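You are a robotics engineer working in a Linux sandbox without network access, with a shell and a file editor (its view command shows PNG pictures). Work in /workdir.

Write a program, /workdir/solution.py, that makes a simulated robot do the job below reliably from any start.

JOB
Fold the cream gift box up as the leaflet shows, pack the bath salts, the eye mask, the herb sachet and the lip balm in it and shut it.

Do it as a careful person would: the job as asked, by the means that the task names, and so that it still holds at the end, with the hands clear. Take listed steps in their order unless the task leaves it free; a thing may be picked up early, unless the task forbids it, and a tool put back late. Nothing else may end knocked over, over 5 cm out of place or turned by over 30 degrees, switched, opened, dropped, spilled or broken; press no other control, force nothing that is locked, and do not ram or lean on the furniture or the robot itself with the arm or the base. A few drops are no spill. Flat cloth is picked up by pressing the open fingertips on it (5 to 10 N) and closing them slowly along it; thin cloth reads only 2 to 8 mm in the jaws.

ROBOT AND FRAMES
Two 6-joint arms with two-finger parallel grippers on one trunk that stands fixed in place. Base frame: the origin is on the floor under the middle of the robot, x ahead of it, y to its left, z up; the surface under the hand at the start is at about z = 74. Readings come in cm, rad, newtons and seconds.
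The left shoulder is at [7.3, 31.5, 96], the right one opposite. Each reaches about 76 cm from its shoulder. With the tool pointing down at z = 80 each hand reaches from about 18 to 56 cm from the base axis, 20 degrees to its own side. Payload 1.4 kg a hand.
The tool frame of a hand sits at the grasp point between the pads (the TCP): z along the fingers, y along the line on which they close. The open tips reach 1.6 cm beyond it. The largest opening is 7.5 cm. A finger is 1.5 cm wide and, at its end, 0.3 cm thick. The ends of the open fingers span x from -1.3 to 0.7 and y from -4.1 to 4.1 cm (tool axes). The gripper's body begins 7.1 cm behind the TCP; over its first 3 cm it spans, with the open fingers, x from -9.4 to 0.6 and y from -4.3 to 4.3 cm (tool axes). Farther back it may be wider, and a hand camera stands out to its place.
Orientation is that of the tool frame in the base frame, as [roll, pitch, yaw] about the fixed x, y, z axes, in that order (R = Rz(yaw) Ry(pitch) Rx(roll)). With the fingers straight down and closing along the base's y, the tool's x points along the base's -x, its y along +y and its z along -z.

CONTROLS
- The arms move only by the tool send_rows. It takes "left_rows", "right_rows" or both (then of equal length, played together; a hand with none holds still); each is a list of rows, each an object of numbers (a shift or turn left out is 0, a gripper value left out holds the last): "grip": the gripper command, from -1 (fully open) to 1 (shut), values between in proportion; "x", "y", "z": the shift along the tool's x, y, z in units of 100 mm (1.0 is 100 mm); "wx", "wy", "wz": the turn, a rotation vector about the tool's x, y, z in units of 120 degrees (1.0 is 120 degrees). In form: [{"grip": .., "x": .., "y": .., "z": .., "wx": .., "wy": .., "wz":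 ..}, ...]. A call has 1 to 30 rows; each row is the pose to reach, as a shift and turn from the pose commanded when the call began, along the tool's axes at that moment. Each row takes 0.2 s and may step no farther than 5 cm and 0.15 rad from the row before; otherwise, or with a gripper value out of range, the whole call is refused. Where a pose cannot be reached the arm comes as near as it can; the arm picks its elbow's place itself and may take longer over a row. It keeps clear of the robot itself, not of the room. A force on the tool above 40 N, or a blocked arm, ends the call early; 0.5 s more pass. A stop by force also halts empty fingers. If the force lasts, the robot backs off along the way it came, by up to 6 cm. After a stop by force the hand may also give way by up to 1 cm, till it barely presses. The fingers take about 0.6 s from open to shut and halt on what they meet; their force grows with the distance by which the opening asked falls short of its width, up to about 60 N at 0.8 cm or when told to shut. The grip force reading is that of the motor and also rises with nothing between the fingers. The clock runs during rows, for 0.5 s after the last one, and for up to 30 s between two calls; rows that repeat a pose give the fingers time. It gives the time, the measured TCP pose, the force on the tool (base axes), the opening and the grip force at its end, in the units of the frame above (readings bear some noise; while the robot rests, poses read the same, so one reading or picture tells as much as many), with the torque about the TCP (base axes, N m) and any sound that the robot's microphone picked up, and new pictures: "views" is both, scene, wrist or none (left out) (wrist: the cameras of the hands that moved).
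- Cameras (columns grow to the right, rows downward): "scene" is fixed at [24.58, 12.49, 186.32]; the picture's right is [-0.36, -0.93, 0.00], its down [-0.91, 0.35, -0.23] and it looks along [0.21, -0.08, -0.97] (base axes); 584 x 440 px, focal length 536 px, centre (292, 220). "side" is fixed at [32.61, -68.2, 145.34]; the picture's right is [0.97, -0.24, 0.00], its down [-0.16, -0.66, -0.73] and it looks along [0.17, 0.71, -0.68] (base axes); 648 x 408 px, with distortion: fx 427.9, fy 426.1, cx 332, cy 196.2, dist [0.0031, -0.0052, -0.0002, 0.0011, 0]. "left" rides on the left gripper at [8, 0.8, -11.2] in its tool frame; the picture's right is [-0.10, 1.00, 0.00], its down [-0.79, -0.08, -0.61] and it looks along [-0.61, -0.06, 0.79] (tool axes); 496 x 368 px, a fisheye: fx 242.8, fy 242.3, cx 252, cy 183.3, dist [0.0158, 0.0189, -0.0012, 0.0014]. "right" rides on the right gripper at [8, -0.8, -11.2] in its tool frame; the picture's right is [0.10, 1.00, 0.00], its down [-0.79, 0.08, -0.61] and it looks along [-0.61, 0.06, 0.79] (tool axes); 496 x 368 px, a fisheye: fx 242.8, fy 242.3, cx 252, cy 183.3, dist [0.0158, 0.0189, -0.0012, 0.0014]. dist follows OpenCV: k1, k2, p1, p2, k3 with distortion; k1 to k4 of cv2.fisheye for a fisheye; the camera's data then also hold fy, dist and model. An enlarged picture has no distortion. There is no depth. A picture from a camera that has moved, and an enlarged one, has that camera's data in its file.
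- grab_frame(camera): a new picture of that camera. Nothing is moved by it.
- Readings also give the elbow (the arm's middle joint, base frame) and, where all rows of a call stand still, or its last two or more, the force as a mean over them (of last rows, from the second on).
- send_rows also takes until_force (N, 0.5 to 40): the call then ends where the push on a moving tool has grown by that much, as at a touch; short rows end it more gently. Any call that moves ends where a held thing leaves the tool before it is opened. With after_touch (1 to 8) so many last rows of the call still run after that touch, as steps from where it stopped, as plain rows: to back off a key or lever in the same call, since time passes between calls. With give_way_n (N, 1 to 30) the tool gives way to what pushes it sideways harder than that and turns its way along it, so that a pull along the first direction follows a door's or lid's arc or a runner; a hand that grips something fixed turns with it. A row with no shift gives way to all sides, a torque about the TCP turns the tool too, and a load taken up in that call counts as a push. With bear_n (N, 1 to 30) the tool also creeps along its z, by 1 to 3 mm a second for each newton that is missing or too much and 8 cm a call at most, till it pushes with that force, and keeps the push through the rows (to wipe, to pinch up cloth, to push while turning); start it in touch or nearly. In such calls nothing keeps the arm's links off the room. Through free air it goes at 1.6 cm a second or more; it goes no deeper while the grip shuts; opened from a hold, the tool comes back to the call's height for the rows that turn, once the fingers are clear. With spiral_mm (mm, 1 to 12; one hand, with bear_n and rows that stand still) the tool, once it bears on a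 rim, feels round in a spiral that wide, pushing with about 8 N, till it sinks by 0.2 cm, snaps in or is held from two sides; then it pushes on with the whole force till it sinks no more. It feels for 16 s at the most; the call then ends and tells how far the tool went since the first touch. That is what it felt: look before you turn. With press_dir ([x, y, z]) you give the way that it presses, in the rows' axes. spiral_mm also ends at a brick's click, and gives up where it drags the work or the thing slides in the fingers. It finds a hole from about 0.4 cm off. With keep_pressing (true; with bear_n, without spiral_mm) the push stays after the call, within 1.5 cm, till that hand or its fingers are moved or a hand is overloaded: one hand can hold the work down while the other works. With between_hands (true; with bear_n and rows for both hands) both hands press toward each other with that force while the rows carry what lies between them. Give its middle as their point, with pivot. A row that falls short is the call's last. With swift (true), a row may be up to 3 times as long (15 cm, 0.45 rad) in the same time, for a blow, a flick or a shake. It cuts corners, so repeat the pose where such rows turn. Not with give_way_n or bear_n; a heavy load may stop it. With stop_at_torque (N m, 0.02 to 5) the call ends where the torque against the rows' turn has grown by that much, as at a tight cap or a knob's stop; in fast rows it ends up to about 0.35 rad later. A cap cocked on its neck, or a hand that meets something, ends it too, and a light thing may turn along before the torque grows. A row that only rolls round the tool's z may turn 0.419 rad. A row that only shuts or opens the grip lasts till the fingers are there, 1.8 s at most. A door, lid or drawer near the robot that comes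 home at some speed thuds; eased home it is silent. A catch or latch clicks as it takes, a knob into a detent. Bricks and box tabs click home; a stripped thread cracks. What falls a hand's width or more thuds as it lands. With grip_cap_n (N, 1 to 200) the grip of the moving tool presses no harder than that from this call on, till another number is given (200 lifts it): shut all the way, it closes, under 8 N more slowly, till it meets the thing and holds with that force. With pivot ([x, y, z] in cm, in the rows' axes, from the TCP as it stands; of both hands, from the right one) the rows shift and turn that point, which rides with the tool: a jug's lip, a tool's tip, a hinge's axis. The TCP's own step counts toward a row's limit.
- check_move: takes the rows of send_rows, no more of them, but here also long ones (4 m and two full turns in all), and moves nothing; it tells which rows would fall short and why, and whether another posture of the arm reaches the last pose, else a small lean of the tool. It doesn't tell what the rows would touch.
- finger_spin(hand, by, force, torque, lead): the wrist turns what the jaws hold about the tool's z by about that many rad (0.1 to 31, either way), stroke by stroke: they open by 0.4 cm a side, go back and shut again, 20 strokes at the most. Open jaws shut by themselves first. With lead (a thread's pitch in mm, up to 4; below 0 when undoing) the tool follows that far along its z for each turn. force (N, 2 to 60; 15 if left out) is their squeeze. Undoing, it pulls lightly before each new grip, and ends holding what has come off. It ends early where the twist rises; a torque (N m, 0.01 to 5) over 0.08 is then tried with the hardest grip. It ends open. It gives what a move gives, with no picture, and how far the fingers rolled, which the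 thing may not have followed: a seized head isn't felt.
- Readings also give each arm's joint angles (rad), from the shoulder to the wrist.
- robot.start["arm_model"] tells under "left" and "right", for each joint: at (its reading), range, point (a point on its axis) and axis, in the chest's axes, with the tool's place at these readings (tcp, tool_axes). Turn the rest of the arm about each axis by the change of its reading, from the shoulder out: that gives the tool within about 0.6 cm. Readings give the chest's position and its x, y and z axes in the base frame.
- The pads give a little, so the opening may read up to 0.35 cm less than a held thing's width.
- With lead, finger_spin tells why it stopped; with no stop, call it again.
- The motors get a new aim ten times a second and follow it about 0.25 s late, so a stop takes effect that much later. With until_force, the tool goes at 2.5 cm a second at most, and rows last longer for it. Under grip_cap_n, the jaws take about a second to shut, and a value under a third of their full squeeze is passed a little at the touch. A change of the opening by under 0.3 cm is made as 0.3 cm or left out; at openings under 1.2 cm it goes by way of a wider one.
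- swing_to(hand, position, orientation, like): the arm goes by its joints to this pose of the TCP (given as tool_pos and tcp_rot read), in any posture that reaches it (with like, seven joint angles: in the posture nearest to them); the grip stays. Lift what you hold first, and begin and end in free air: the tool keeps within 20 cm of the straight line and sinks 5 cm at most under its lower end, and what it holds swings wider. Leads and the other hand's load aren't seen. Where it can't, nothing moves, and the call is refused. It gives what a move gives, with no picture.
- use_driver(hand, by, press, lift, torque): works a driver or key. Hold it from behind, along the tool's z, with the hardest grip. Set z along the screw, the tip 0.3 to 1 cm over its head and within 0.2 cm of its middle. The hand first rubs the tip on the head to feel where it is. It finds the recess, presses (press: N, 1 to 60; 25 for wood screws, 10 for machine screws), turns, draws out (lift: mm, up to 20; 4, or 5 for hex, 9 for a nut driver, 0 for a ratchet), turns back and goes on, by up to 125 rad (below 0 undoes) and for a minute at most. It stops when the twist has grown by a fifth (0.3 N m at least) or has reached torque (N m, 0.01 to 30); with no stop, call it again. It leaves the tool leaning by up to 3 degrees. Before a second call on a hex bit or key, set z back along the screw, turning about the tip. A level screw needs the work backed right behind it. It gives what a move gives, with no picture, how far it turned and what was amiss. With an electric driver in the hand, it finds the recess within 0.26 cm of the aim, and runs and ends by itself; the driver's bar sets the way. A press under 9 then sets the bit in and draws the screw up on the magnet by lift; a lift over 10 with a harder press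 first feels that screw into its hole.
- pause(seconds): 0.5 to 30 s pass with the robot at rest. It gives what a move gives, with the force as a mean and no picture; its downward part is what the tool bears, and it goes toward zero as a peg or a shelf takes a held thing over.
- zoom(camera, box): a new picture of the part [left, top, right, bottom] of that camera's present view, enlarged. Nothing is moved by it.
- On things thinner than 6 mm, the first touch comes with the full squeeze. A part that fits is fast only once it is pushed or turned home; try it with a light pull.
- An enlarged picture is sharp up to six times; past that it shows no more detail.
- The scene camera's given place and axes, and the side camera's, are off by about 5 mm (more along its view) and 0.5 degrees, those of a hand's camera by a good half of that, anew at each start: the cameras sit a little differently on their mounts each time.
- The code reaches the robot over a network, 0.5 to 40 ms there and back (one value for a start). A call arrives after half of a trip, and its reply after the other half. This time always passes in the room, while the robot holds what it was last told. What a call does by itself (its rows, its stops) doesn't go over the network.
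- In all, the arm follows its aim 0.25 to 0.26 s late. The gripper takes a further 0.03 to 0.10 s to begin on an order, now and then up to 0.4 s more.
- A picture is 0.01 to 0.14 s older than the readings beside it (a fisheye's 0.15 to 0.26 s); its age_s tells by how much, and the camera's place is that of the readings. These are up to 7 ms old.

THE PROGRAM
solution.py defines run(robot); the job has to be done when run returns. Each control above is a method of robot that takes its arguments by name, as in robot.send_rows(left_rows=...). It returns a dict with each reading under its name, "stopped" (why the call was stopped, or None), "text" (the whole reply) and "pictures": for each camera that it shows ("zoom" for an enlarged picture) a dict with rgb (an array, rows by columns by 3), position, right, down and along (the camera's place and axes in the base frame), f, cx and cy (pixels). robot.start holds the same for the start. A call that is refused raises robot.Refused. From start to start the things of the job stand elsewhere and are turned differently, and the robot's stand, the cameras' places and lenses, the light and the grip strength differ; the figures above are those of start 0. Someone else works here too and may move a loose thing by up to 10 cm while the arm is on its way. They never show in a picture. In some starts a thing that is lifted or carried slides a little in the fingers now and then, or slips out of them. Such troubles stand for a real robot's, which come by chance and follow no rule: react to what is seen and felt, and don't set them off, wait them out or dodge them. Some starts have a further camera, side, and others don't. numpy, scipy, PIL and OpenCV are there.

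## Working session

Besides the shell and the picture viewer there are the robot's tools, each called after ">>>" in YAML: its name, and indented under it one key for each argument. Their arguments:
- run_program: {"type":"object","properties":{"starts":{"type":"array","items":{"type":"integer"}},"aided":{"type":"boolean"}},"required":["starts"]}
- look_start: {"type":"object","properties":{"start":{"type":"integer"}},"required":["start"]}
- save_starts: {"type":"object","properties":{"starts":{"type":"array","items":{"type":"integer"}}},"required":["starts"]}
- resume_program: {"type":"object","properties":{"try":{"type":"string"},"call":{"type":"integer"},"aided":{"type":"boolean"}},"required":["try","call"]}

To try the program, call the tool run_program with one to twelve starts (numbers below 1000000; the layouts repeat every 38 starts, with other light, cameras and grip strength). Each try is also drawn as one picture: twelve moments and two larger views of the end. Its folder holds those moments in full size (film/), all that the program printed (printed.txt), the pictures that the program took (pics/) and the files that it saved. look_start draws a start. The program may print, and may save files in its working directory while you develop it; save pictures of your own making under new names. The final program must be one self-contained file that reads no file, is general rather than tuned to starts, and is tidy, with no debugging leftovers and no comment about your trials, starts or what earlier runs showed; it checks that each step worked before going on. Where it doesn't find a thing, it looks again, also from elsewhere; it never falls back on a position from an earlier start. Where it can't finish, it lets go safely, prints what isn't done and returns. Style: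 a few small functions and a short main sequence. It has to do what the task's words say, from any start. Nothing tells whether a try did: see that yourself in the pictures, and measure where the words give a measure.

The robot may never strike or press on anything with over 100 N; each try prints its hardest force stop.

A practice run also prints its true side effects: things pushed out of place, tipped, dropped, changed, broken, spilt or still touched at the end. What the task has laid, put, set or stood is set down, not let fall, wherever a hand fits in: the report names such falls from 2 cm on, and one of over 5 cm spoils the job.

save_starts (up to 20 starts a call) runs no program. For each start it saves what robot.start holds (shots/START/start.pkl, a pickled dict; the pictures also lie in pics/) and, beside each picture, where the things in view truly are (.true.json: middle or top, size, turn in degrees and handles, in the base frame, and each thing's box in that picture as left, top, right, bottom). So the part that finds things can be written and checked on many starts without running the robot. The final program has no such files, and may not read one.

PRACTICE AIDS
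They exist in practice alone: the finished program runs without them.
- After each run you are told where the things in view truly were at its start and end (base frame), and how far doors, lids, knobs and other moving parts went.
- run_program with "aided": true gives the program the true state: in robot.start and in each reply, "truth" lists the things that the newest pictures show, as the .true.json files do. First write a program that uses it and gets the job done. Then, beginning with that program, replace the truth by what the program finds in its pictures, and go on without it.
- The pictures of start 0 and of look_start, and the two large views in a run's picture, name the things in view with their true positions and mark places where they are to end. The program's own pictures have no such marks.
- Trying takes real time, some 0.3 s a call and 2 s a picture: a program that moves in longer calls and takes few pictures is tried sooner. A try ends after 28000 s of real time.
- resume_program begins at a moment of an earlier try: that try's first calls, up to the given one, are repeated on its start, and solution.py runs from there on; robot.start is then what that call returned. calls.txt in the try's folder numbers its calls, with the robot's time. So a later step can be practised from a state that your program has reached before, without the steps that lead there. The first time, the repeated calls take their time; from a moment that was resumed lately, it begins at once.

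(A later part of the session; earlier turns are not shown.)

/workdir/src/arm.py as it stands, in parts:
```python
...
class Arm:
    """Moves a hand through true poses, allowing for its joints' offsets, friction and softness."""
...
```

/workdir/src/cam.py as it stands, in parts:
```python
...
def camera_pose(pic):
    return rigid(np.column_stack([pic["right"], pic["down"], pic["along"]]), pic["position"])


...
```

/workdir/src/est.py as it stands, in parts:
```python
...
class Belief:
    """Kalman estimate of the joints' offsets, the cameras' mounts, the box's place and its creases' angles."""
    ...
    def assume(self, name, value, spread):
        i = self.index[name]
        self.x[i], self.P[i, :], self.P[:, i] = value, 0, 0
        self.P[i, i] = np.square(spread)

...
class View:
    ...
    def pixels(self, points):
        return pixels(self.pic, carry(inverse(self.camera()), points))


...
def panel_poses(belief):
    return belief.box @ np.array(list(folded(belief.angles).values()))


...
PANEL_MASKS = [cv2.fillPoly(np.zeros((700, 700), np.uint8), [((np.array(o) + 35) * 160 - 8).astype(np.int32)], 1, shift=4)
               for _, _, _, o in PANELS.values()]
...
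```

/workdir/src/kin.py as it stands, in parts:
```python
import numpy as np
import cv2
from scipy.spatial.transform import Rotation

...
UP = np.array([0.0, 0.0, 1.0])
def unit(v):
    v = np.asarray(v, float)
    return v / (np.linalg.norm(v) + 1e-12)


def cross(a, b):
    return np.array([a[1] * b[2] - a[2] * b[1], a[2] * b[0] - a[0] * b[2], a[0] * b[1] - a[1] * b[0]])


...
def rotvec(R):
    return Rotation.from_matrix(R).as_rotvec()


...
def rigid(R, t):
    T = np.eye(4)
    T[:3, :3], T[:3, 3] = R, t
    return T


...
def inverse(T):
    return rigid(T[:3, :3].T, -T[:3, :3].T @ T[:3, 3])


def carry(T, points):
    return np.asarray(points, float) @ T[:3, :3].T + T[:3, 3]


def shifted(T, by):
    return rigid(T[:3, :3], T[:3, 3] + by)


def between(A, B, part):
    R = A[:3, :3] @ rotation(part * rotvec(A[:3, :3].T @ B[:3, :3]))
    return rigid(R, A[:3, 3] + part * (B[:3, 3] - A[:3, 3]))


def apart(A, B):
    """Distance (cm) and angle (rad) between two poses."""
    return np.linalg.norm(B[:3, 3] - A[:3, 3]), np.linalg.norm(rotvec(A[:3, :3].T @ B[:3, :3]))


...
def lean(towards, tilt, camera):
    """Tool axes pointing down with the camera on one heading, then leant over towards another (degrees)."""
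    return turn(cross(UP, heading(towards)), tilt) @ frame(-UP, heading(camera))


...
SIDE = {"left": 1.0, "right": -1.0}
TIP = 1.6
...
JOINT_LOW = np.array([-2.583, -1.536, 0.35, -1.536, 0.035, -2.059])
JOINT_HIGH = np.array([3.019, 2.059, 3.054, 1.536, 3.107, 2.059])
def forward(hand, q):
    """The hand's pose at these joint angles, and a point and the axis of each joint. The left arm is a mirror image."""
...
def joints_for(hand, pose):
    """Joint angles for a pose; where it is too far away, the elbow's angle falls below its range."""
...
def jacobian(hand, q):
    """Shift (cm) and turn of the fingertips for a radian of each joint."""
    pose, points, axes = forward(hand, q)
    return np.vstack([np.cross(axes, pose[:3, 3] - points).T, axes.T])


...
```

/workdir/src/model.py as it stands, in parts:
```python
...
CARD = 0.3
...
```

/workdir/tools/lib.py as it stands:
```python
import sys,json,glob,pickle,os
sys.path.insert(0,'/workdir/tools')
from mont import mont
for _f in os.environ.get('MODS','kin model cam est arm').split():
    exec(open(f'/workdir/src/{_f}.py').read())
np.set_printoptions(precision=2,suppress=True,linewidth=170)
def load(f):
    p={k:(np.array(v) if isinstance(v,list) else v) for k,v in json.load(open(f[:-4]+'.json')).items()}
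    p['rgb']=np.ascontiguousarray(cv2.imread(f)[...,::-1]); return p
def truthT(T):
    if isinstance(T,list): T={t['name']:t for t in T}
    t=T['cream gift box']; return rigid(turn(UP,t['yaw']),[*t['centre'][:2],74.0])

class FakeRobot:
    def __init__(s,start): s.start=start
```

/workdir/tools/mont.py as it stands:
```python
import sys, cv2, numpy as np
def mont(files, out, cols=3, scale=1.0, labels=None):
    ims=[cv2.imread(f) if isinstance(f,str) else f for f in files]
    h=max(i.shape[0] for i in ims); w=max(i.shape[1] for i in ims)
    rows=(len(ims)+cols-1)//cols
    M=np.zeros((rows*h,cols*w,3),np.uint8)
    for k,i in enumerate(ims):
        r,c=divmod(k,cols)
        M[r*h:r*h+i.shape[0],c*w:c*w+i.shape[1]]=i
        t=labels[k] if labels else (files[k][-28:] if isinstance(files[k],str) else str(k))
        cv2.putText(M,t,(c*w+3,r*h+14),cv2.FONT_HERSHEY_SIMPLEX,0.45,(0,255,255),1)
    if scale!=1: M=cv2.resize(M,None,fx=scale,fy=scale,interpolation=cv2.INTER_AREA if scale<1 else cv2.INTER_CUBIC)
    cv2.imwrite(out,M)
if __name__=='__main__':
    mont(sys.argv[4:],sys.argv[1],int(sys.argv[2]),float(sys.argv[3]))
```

View /workdir/start0/pics/000_scene.png

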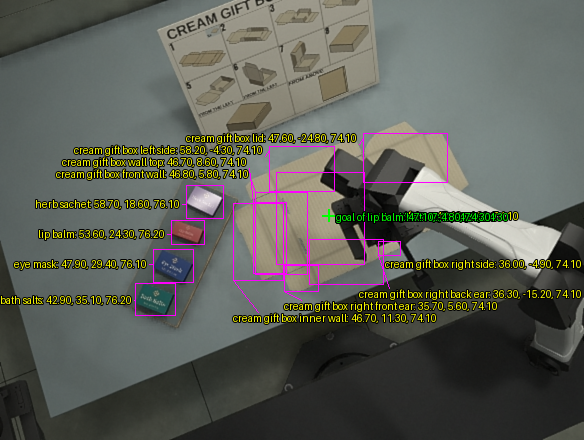

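View /workdir/v/a.png

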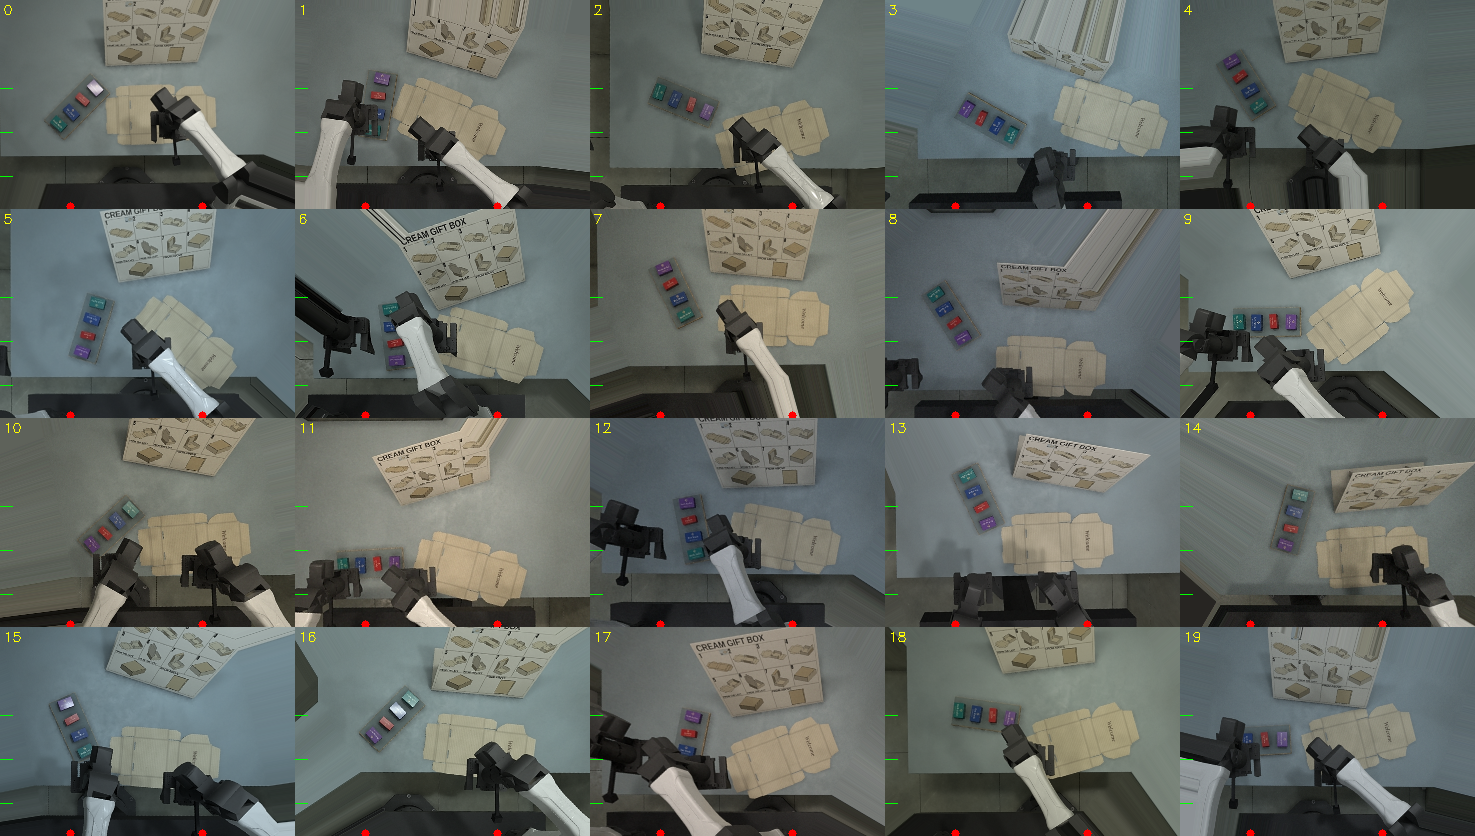

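View /workdir/v/b.png

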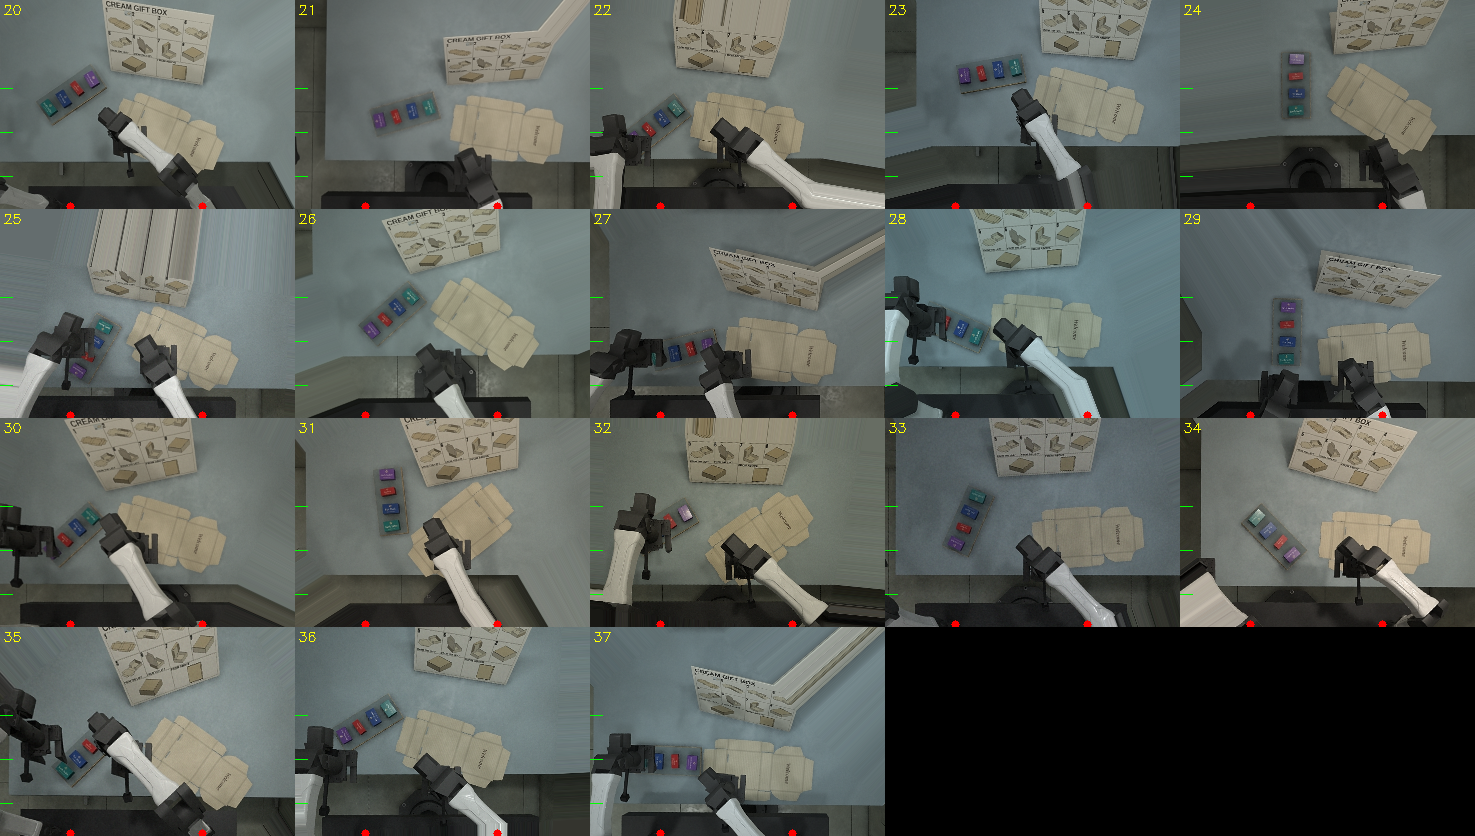

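```bash
cd /workdir && ls runs | tr '\n' ' '; ls runs/030_start2 runs/030_start2/film runs/030_start2/pics | head -70; tail -3 runs/030_start2/calls.txt; MODS="kin model cam" python3 - <<'E'
import sys; sys.path.insert(0,'tools')
from lib import *
for s in range(38):
    T=json.load(open(f'shots/{s}/pics/000_scene.true.json'))
    if s==0: print(type(T), list(T.keys())[:30]); 
    st=pickle.load(open(f'shots/{s}/start.pkl','rb'))
    print(s,'S' if 'side' in st['pictures'] else '-',end=' ')
print()
print(json.dumps(T)[:2500])
E
```

```text
003_start7 004_start7 005_start15 006_start37 007_start37 008_start37 009_start22 010_start15 011_start33 012_start22 013_start22 014_start22 015_start22 016_start7 017_start18 018_start18 019_start22 020_start22 021_start7 022_start2 023_start2 024_start2 025_start2 026_start2 027_start2 028_start2 029_start2 030_start2 runs/030_start2:
calls.txt
film
film.png
log.pkl
pics
printed.txt
solution.py

runs/030_start2/film:
00_0s.png
01_20s.png
02_33s.png
03_47s.png
04_58s.png
05_71s.png
06_81s.png
07_94s.png
08_108s.png
09_124s.png
10_154s.png
11_187s.png

runs/030_start2/pics:
000_left.json
000_left.png
000_right.json
000_right.png
000_scene.json
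000_scene.png
000_side.json
000_side.png
005_left.json
005_left.png
007_left.json
007_left.png
012_right.json
012_right.png
015_right.json
015_right.png
017_right.json
017_right.png
021_zoom.json
021_zoom.png
103_zoom.json
103_zoom.png
80 184.5 s send_rows
81 187.2 s send_rows
82 187.2 s zoom
<class 'dict'> ['time_s', 'things']
0 S 1 S 2 S 3 S 4 S 5 S 6 S 7 S 8 S 9 S 10 S 11 S 12 S 13 S 14 S 15 S 16 S 17 S 18 S 19 S 20 S 21 S 22 S 23 S 24 S 25 S 26 S 27 S 28 S 29 S 30 S 31 S 32 S 33 S 34 S 35 S 36 S 37 S 
{"time_s": 0.0, "things": [{"name": "cream gift box", "centre": [34.3, -6.1, 74.1], "size": [17.3, 15.8, 0.3], "yaw": 176.0, "tilt": 0, "foot_top_z": [74.0, 74.3], "box": [226, 242, 328, 325]}, {"name": "bath salts", "centre": [38.8, 39.3, 76.2], "size": [6.6, 4.4, 2.0], "yaw": -179.0, "tilt": 0, "foot_top_z": [75.2, 77.2], "box": [403, 142, 416, 155]}, {"name": "cream gift box inside", "top": [34.3, -6.3, 74.3], "size": [14.6, 12.1], "yaw": 176.0}, {"name": "eye mask", "centre": [38.2, 31.7, 76.1], "size": [7.0, 4.2, 1.8], "yaw": 176.0, "tilt": 0, "foot_top_z": [75.2, 77.0], "box": [380, 155, 413, 184]}, {"name": "herb sachet", "centre": [37.7, 16.5, 76.1], "size": [6.4, 4.4, 1.8], "yaw": 175.0, "tilt": 0, "foot_top_z": [75.2, 77.0], "box": [337, 194, 370, 227]}, {"name": "lip balm", "centre": [38.3, 24.1, 76.2], "size": [6.2, 3.0, 2.0], "yaw": -178.0, "tilt": 0, "foot_top_z": [75.2, 77.2], "box": [362, 176, 391, 204]}, {"name": "gift board", "centre": [38.4, 27.9, 74.6], "size": [13.0, 30.0, 1.2], "yaw": 178.0, "tilt": 0, "foot_top_z": [74.0, 75.2], "box": [325, 122, 448, 243]}, {"name": "cream gift box right side", "centre": [23.3, -5.3, 74.1], "moves": "turns", "axis": [0.07, 1.0, 0.0], "pivot": [25.7, -5.5, 74.1], "now": 0.0, "shut_open": [90.0, 0.0], "box": [213,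 237, 246, 268]}, {"name": "cream gift box right front ear", "centre": [24.0, 5.1, 74.1], "handles": [[24.6, 7.4, 74.1]], "moves": "turns", "axis": [1.0, -0.07, 0.0], "pivot": [23.7, 2.2, 74.1], "now": -0.0, "shut_open": [90.0, 0.0]}, {"name": "cream gift box front wall", "centre": [35.1, 4.2, 74.1], "moves": "turns", "axis": [1.0, -0.07, 0.0], "pivot": [34.9, 1.8, 74.1], "now": -0.0, "shut_open": [90.0, 0.0], "box": [296, 231, 344, 277]}, {"name": "cream gift box right back ear", "centre": [22.5, -15.6, 74.1], "handles": [[22.8, -17.8, 74.1]], "moves": "turns", "axis": [-1.0, 0.07, 0.0], "pivot": [22.7, -12.9, 74.1], "now": 0.0, "shut_open": [90.0, 0.0], "box": [198, 254, 226, 284]}, {"name": "cream gift box wall top", "centre": [35.3, 7.0, 74.1], "moves": "turns", "axis": [1.0, -0.07, 0.0], "pivot": [35.3, 6.7, 74.1], "now": -0.0, "shut_open": [90.0, 0.0], "box": [313, 231, 344, 261]}, {"name": "cream gift box back wall", "centre": [33.6, -16.5, 74.1], "moves": "turns", "axis": [-1.0, 0.07, 0.0], "pivot": [33.8, -14.0, 74.1], "now": -0.0, "shut_open": [90.0, 0.0], "box": [210, 270, 277, 340]}, {"name": "cream gift box inner wall", "centre": [35.5, 9.7, 74.1], "handles": [[35.6, 11.4, 74.1]]
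```

```bash
cd /workdir && python3 tools/mont.py v/a.png 2 1.5 shots/13/pics/000_side.png shots/10/pics/000_side.png runs/030_start2/film/06_81s.png shots/15/pics/000_side.png; python3 -c "
import json
for t in json.load(open('shots/13/pics/000_scene.true.json'))['things']: print(t['name'],t.get('handles'),t.get('shut_open'))"
```

```text
cream gift box None None
bath salts None None
cream gift box inside None None
eye mask None None
herb sachet None None
lip balm None None
cream gift box right side None [90.0, 0.0]
cream gift box right front ear [[32.1, 3.6, 74.1]] [90.0, 0.0]
cream gift box right back ear [[32.9, -21.6, 74.1]] [90.0, 0.0]
cream gift box front wall None [90.0, 0.0]
cream gift box back wall None [90.0, 0.0]
cream gift box inner wall [[42.6, 8.7, 74.1]] [90.0, 0.0]
cream gift box wall top None [90.0, 0.0]
cream gift box right lid wing [[32.4, -30.9, 74.1]] [90.0, 0.0]
cream gift box left side None [90.0, 0.0]
cream gift box lid None [90.0, 0.0]
```

View /workdir/v/a.png

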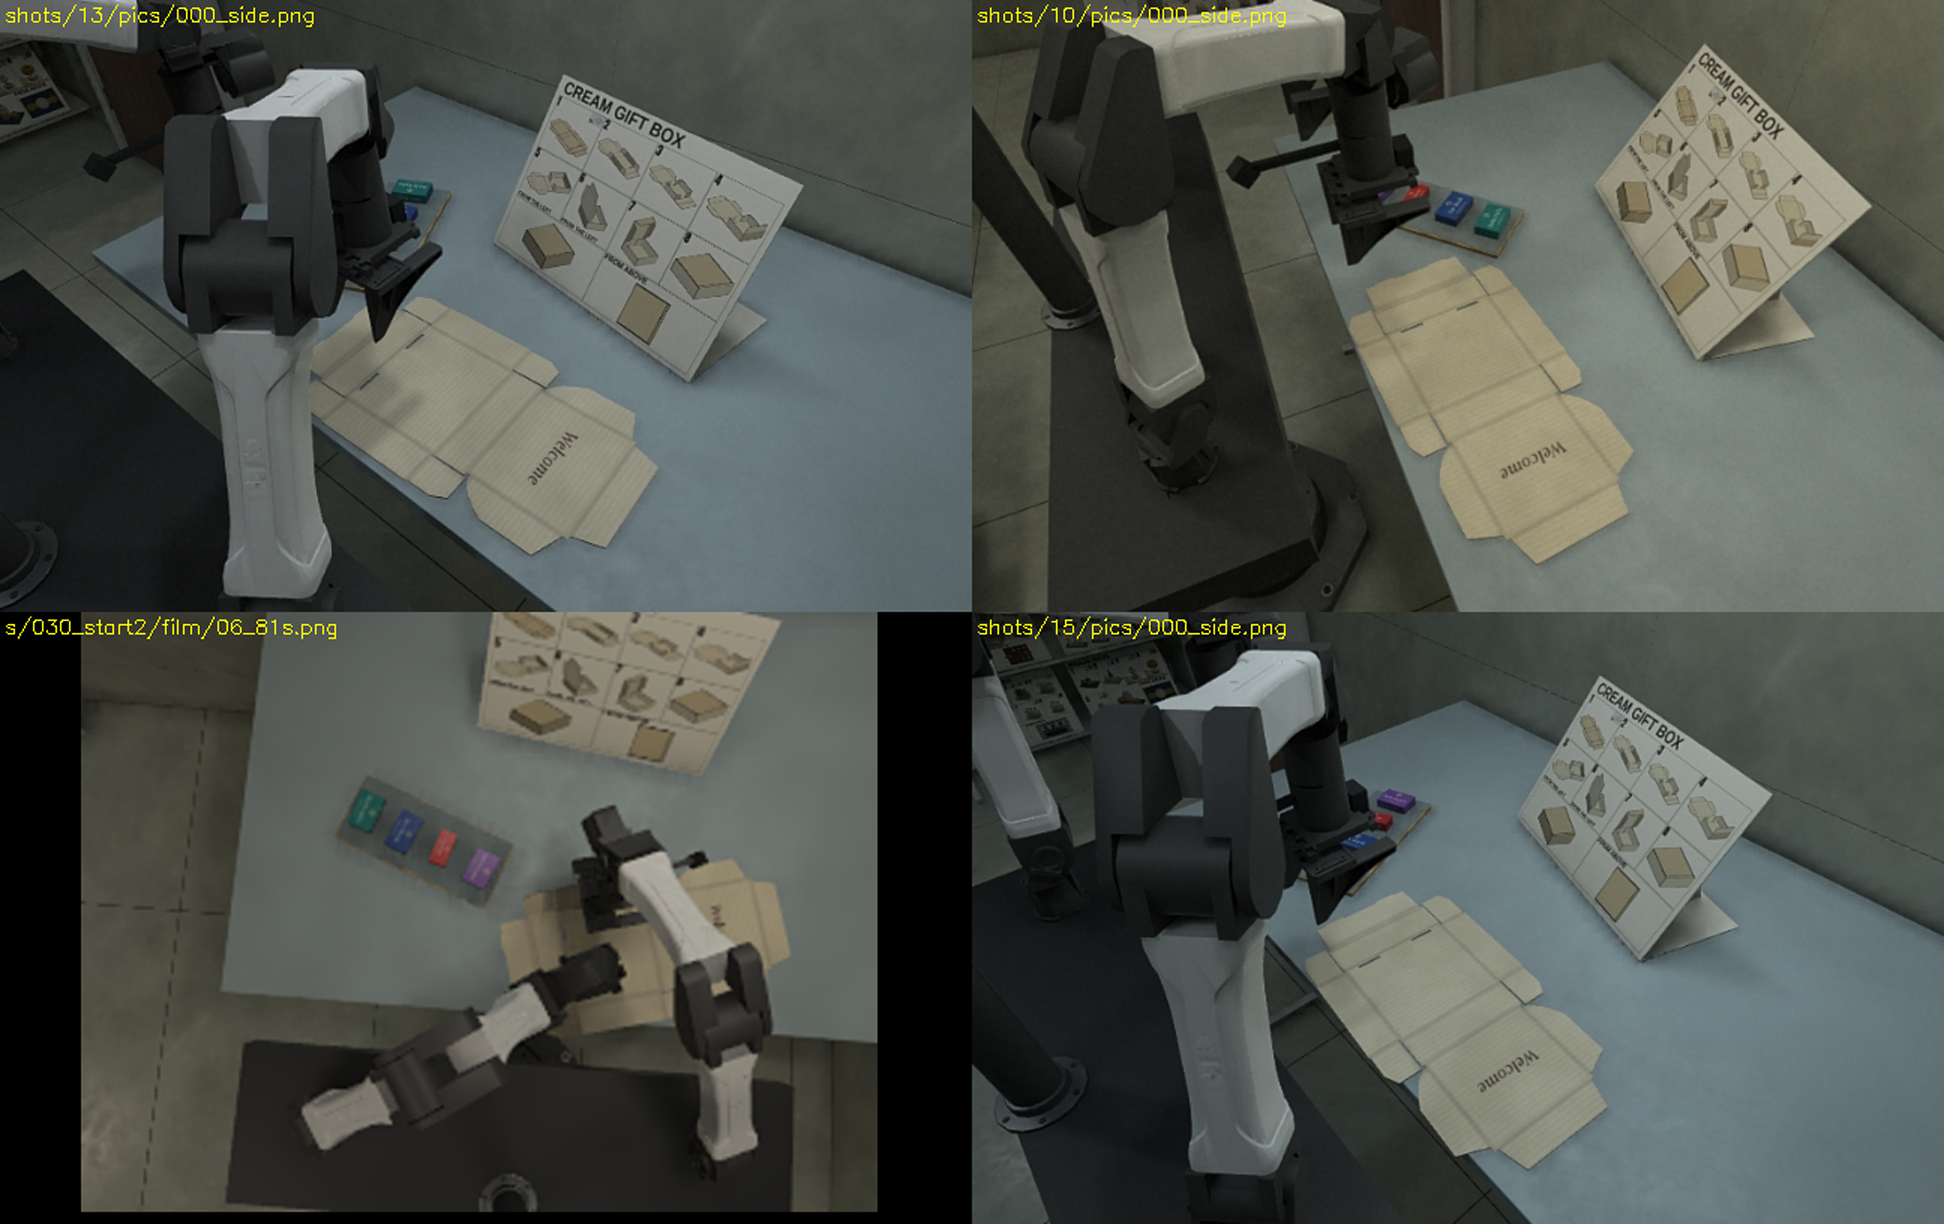

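```bash
cd /workdir && cat > src/body.py <<'E'


# ---------------------------------------------------------------- the arms' bulk, as balls: x, y, z, radius

def beads(a, b, count):
    return np.linspace(a, b, count).tolist()


FINGER = np.array(beads([0.2, 0.3, -1.6, 0.4], [-1.6, 0.3, -1.6, 0.4], 3)
                  + beads([0.0, 0.5, -3.0, 0.6], [-2.8, 0.5, -3.0, 0.6], 3)
                  + beads([-0.3, 0.9, -4.8, 0.9], [-4.2, 0.9, -4.8, 0.9], 4)
                  + beads([-0.6, 1.2, -7.0, 1.3], [-8.2, 1.2, -7.2, 1.3], 5))
PALM = np.array([[x, y, -9.8, 1.8] for x in (-1.2, -4.4, -7.6) for y in (-2.7, 0, 2.7)]
                + beads([-4.4, 0, -13.0, 3.4], [-4.4, 0, -17.0, 3.4], 2)
                + beads([0.5, 0, -16.0, 1.2], [5.5, 0, -14.4, 1.2], 3) + [[8.6, 0, -13.6, 2.2]])
WEDGE = np.array([[x, y, -h] for h, low, high, y in ((0.0, -0.45, 0.5, 0.2), (1.0, -1.4, 0.6, 0.45)) for x in (low, high)])


def hand_balls(pose, width):
    finger = FINGER + [0, width / 2, 0, 0]
    balls = np.vstack([finger, finger * [1, -1, 1, 1], PALM])
    return np.column_stack([carry(pose, balls[:, :3]), balls[:, 3]])


def arm_balls(hand, q, width):
    pose, (_, shoulder, elbow, fore, wrist, _), axes = forward(hand, q)
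    knee = elbow + 6.0 * cross(unit(fore - elbow), axes[2]) * -SIDE[hand]
    links = (beads([*wrist, 4.0], [*fore, 4.5], 2) + [[*(wrist + 4.5 * unit(np.sign(axes[4] @ (shoulder - wrist)) * -axes[4])), 4.0]]
             + beads([*fore, 4.0], [*knee, 4.5], 6)[1:] + beads([*elbow, 6.0], [*shoulder, 5.0], 5)[:3])
    return np.vstack([hand_balls(pose, width), links])
E
cat > tools/t5.py <<'E'
import os; os.environ['MODS']='kin model cam est arm body'
from lib import *
ims=[]
for s in (10,15,2,17):
    st=pickle.load(open(f'shots/{s}/start.pkl','rb')); b=Belief()
    for cam in ('side',):
        p=st['pictures'][cam]; S=2
        im=cv2.resize(p['rgb'][...,::-1],None,fx=S,fy=S,interpolation=cv2.INTER_CUBIC); im=np.clip(im*1.6,0,255).astype(np.uint8)
        for h in ('right',):
            a=Arm(FakeRobot(st),h,b); B=arm_balls(h,a.q,a.width)
            c=carry(inverse(camera_pose(p)),B[:,:3]); uv=(pixels(p,c)+.5)*S
            for u,r,z in zip(uv,B[:,3],c[:,2]): cv2.circle(im,tuple(u.astype(int)),int(r*p['f']*S/z),(0,255,0),1,cv2.LINE_AA)
        ims.append(im[:560,:800])
mont(ims,'v/a.png',2,1)
E
python3 tools/t5.py
```

```text
(no output)
```

View /workdir/v/a.png

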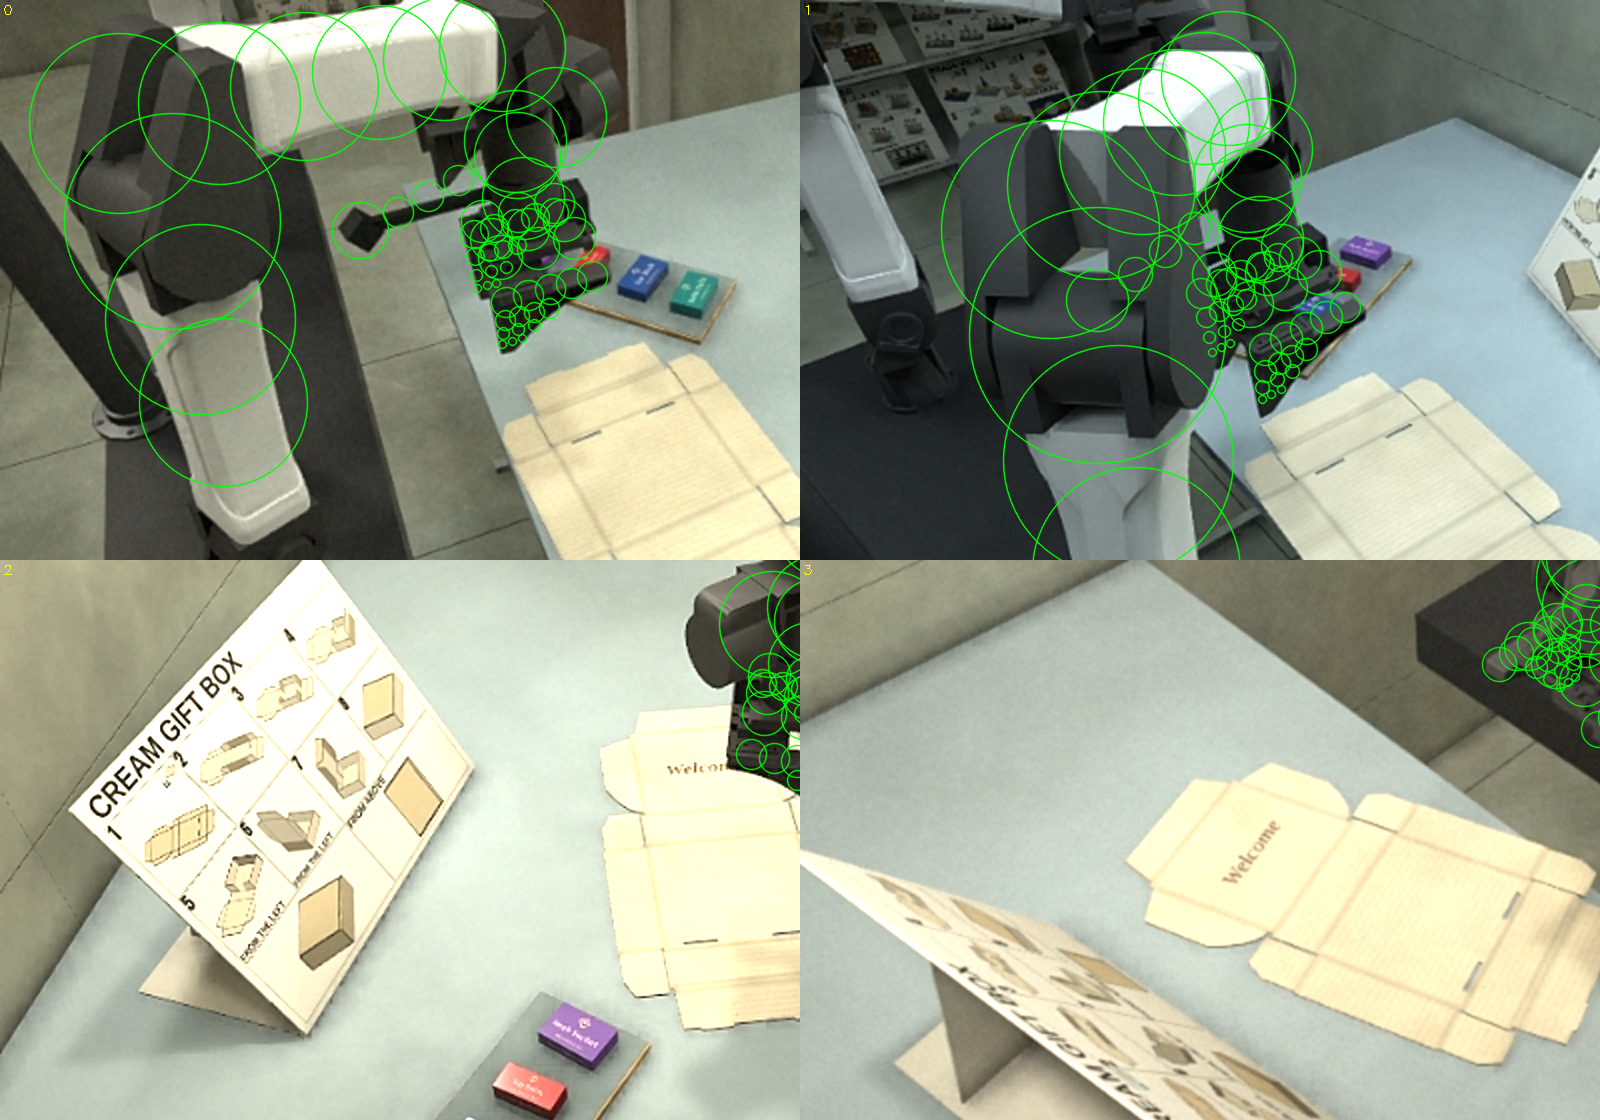

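```bash
cd /workdir && head -30 runs/030_start2/calls.txt | tr '\n' ';'; echo; head -12 runs/030_start2/printed.txt | cut -c1-200; python3 - <<'E'
import pickle
L=pickle.load(open('runs/030_start2/log.pkl','rb'))
print(len(L)); print([k for k in L[-1]]); print([k for k in L[-2]])
E
```

```text
1 0.8 s send_rows;2 4.7 s send_rows;3 9.8 s send_rows;4 9.9 s grab_frame;5 13.1 s send_rows;6 13.1 s grab_frame;7 14.7 s send_rows;8 19.6 s send_rows;9 23.0 s send_rows;10 23.0 s grab_frame;11 25.8 s send_rows;12 25.8 s grab_frame;13 28.9 s send_rows;14 28.9 s grab_frame;15 30.3 s send_rows;16 33.3 s send_rows;17 33.3 s zoom;18 37.9 s send_rows;19 38.8 s send_rows;20 39.5 s send_rows;21 40.3 s send_rows;22 41.0 s send_rows;23 42.2 s send_rows;24 43.7 s send_rows;25 46.6 s send_rows;26 47.6 s send_rows;27 48.4 s send_rows;28 49.1 s send_rows;29 49.8 s send_rows;30 51.0 s send_rows;
skip 0
left [-16.  -4.  18.   3. -12.  93.] [ 0.04 -0.06 -0.14]
right [  8.  26. -22.  31.  35. -20.] [0.15 0.07 0.05]
  down [ 5.19 -0.34] 0.0  in [ 4.7  -0.45] 0.0  push [ 4.27 -0.63] -0.0
  8 [ 4.26 -0.52] -0.0  15 [4.31 0.05] 5.6  21 [4.12 0.8 ] 13.4  26 [3.86 1.38] 20.3  held [3.86 1.38] 20.3  out [5.76 2.45] 6.6

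  down [ 5.26 -0.37] 6.6  in [ 4.74 -0.43] 6.6  push [ 4.19 -0.52] 6.6  20 [3.96 0.06] 11.9  32 [3.6  1.28] 26.2  44 [2.85 2.48] 43.2
  out [6.49 3.66] 17.8
  70 [1.43 3.02] 64.0  back [4.74 0.52] 30.2
  90 [-1.08  3.1 ] 98.7  back [4.92 0.56] 48.2
  110 [-2.87  2.12] 134.3  back [4.21 1.83] 68.0
  130 [-2.95  1.94] 136.6  back [2.45 2.92] 73.6
83
['stopped', '3.21 times; it has an f, cx and cy of its own', 'truth']
['stopped', 'clock', 'left_tool_pos', 'left_tcp_rot', 'left_force', 'left_moment', 'left_width', 'left_finger_force', 'left_joint angles', 'left_elbow', 'right_tool_pos', 'right_tcp_rot', 'right_force', 'right_moment', 'right_width', 'right_finger_force', 'right_joint angles', 'right_elbow', "right joints allow a turn about the tool's z of", 'chest position', 'chest axes', 'truth']
```

```bash
cd /workdir && mv src/e?.py src/xb.py old/ && sed -i 's/^from scipy.spatial.transform import Rotation/from scipy.spatial.distance import cdist\nfrom scipy.spatial.transform import Rotation/; s/^import numpy as np/from itertools import product\n\nimport numpy as np/' src/kin.py && cat > src/arm.py <<'E'


# ---------------------------------------------------------------- moving the soft arms

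STIFFNESS = np.array([80.0, 80.0, 80.0, 20.0, 10.0, 10.0]) * 100      # N cm for a radian
FLEX = STIFFNESS / 30000                                              # unread give, as a share of the read one
DRAG_UP = np.array([5.0, 13.0, 12.0, 10.0, 9.0, 7.0]) / 1000          # how far a moving joint trails its aim
DRAG_DOWN = np.array([5.0, 20.0, 12.0, 12.0, 9.0, 7.0]) / 1000
OPEN = 7.5


class Trouble(Exception):
    pass


class Arm:
    """Moves a hand through true poses, allowing for its joints' offsets, friction and softness."""

    def __init__(self, robot, hand, belief):
        self.robot, self.hand, self.belief = robot, hand, belief
        self.read(robot.start)
        self.rest()

    def read(self, reply):
        R = Rotation.from_euler("xyz", reply[self.hand + "_tcp_rot"]).as_matrix()
        self.read_pose = rigid(R, reply[self.hand + "_tool_pos"] + TIP * R[:, 2])
        self.width = reply[self.hand + "_width"]

    def rest(self):
        """Starts afresh from where the hand is, as the robot does after a stop."""
        self.aim, self.lead, self.push = self.read_pose, np.zeros(6), np.zeros(6)
        self.wanted = self.q

    @property
    def q(self):
        q = joints_for(self.hand, self.read_pose)
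        return q - FLEX * (joints_for(self.hand, self.aim) - q - self.lead)

    def true_pose(self, q):
        return forward(self.hand, q + self.belief[self.hand])[0]

    @property
    def pose(self):
        return self.true_pose(self.q)

    @property
    def goal(self):
        return self.true_pose(self.wanted)

    @property
    def lack(self):
        return self.goal[:3, 3] - self.pose[:3, 3]

    def joints(self, pose):
        return joints_for(self.hand, pose) - self.belief[self.hand]

    def force_for(self, shift):
        """The push (N) that would shift the free fingertips that far."""
        J = jacobian(self.hand, self.wanted)[:3]
        return np.linalg.solve(J * ((1 + FLEX) / STIFFNESS) @ J.T, shift)

    def line(self, *poses, pace=2.5):
        """Joint readings along straight lines through the poses, pace cm a row."""
        path, start = [], self.goal
        for pose in poses:
            far, angle = apart(start, pose)
            n = int(max(far / pace, angle / min(0.11, 0.07 * pace))) + 1
            path += [self.joints(between(start, pose, k / n)) for k in range(1, n + 1)]
            start = pose
        return path

    def script(self, path, push=(0, 0, 0), width=None, hold=0):
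        """Aims and openings that play a path while the push on the fingertips (N) goes over to the one given."""
        if np.any((path < JOINT_LOW - 0.03) | (path > JOINT_HIGH + 0.03)):
            raise Trouble(f"the {self.hand} arm can't reach that far")
        aims, pushes = [self.aim], np.linspace(self.push, np.pad(push, (0, 6 - len(push))), len(path) + 1)[1:]
        for q, force in zip(path, pushes):
            self.lead = np.clip(self.lead + 6 * (q - self.wanted), np.minimum(self.lead, -DRAG_DOWN),
                                np.maximum(self.lead, DRAG_UP))
            self.wanted, self.push = q, force
            q = q + self.lead + force @ jacobian(self.hand, q) * (1 + FLEX) / STIFFNESS
            last, aim = aims[-1], forward(self.hand, np.clip(q, JOINT_LOW + 0.01, JOINT_HIGH - 0.01))[0]
            far, angle = apart(last, aim)
            n = int(max(far / 4.6, angle / 0.145)) + 1
            aims += [between(last, aim, k / n) for k in range(1, n + 1)]
        widths = [None] * len(aims) if width is None else np.linspace(*np.resize(width, 2), len(aims))
        steps = list(zip(aims, widths))[1:]
        return steps + steps[-1:] * hold

    def row(self, aim, width):
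        to_tcp = rigid(np.eye(3), -TIP * UP)
        step = inverse(self.aim @ to_tcp) @ aim @ to_tcp
        numbers = [*step[:3, 3] / 10, *np.degrees(rotvec(step[:3, :3])) / 120]
        row = dict(zip(("x", "y", "z", "wx", "wy", "wz"), map(float, numbers)))
        return row if width is None else {**row, "grip": float(1 - 2 * width / OPEN)}

    def follow(self, path, push=(0, 0, 0), width=None, hold=0, **options):
        play({self: self.script(path, push, width, hold)}, **options)

    def move(self, *poses, pace=2.5, **options):
        self.follow(self.line(*poses, pace=pace), **options)

    def shift(self, by, **options):
        self.move(shifted(self.goal, by), **options)

    def settle(self, within=0.1):
        """In free air: takes up what the hand still lacks of its goal."""
        for _ in range(3):
            if np.linalg.norm(self.lack) < within:
                break
            goal, self.wanted = self.wanted, self.q
            self.lead = np.clip(joints_for(self.hand, self.aim) - self.wanted, -2 * DRAG_DOWN, 2 * DRAG_UP)
            self.follow([goal])

    def grip(self, width, **options):
        self.follow([self.wanted], push=self.push, width=width, **options)

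    def press(self, force):
        """Pushes with that force (N) from where the fingertips are."""
        self.wanted, force = self.q, np.pad(force, (0, 6 - len(force)))
        self.lead = np.clip(6 * (force @ jacobian(self.hand, self.wanted)) / STIFFNESS, -DRAG_DOWN, DRAG_UP) * 0.5
        self.follow([self.wanted] * 4, push=force)


def play(scripts, **options):
    """Sends each arm its script, all at once."""
    count = max(map(len, scripts.values()))
    for first in range(0, count, 30):
        parts = {arm: (steps + steps[-1:] * count)[first:min(first + 30, count)] for arm, steps in scripts.items()}
        rows = {arm.hand + "_rows": [arm.row(*step) for step in steps] for arm, steps in parts.items()}
        reply = next(iter(scripts)).robot.send_rows(**rows, **options)
        stopped = reply["stopped"] or next((key for key in reply if "out of reach" in key), None)
        for arm, steps in parts.items():
            arm.read(reply)
            arm.aim = steps[-1][0]
            if stopped:
                arm.rest()
        if stopped:
            raise Trouble(f"a move was stopped: {stopped}")
E
cat > src/body.py <<'E'


# ---------------------------------------------------------------- keeping clear; bulk is told as balls: x, y, z, radius

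def beads(a, b, count):
    return np.linspace(a, b, count).tolist()


FINGER = np.array(beads([0.2, 0.3, -1.6, 0.4], [-1.6, 0.3, -1.6, 0.4], 3)
                  + beads([0.0, 0.5, -3.0, 0.6], [-2.8, 0.5, -3.0, 0.6], 3)
                  + beads([-0.3, 0.9, -4.8, 0.9], [-4.2, 0.9, -4.8, 0.9], 4)
                  + beads([-0.6, 1.2, -7.0, 1.3], [-8.2, 1.2, -7.2, 1.3], 5))
PALM = np.array([[x, y, -9.8, 1.9] for x in (-1.2, -4.4, -7.6) for y in (-2.7, 0, 2.7)]
                + beads([-4.4, 0, -13.0, 3.5], [-4.4, 0, -16.0, 3.5], 2)
                + beads([0.5, 0, -13.0, 1.2], [5.5, 0, -13.2, 1.2], 3) + [[8.6, 0, -13.6, 2.2]])
TRUNK = np.array([[8.0, y, 93.0, 6.0] for y in range(-40, 41, 5)])
PANEL_GAPS = np.array([cv2.distanceTransform(1 - mask, cv2.DIST_L2, 5) / 10 for mask in PANEL_MASKS])


def hand_balls(pose, width):
    finger = FINGER + [0, width / 2, 0, 0]
    balls = np.vstack([finger, finger * [1, -1, 1, 1], PALM])
    return np.column_stack([carry(pose, balls[:, :3]), balls[:, 3]])


def arm_balls(hand, q, width):
    """The fingers first, then the rest of the hand, then the links."""
    pose, (_, _, elbow, fore, wrist, _), axes = forward(hand, q)
    links = [[*wrist, 4.0], [*(wrist + 5.0 * SIDE[hand] * axes[4]), 4.0], *beads([*fore, 4.5], [*(elbow + 3 * UP), 6.0], 6)]
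    return np.vstack([hand_balls(pose, width), links])


def gap_between(a, b):
    return (cdist(a[:, :3], b[:, :3]) - a[:, 3:] - b[:, 3]).min(initial=np.inf)


def gaps_to_panels(balls, poses):
    local = (balls[:, :3] - poses[:, None, :3, 3]) @ poses[:, :3, :3]
    cell = np.clip((local[..., :2] + 35) * 10, 0, 699).astype(int)
    beside = PANEL_GAPS[np.arange(len(poses))[:, None], cell[..., 1], cell[..., 0]]
    return np.hypot(beside, np.maximum(np.abs(local[..., 2] - CARD / 2) - CARD / 2, 0)) - balls[:, 3]


def penalty(gap, least, enough):
    return np.inf if gap < least else max(0.0, (enough - gap) / (enough - least)) ** 2


def cheapest(options, cost):
    """Of (cost so far, option) pairs, the one that is cheapest with its further cost; and that sum."""
    best, lowest = None, np.inf
    for so_far, option in sorted(options, key=lambda pair: pair[0]):
        if so_far >= lowest:
            break
        total = so_far + cost(option)
        if total < lowest:
            best, lowest = option, total
    return best, lowest
E
python3 - <<'E'
import os,sys; sys.path.insert(0,'/workdir/tools'); os.environ['MODS']='kin model cam est arm body'
from lib import *
for h in SIDE:
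    T=rigid(lean(0,0,180),[40,SIDE[h]*30,80]); q=joints_for(h,T); print(h,q,arm_balls(h,q,0)[-8:-5])
import timeit
b=Belief(); b.assume('box',[40,0,74,3],.1); P=panel_poses(b); B=arm_balls('left',q,0)
for f in (lambda:joints_for('left',T),lambda:arm_balls('left',q,0),lambda:gaps_to_panels(B,P),lambda:panel_poses(b),lambda:lean(10,20,30)): print(timeit.timeit(f,number=300)/.3)
E
```

```text
left [ 0.    0.58  1.75  0.81  1.57 -0.  ] [[ 44.4   30.    98.23   4.  ]
 [ 49.4   30.    98.23   4.  ]
 [ 44.4   30.   105.63   4.5 ]]
right [0.   0.58 1.75 0.81 1.57 0.  ] [[ 44.4  -30.    98.23   4.  ]
 [ 49.4  -30.    98.23   4.  ]
 [ 44.4  -30.   105.63   4.5 ]]
0.0382848233372594
0.08417259331811996
0.03752402333096446
0.1445273499848554
0.028422143344262928
```

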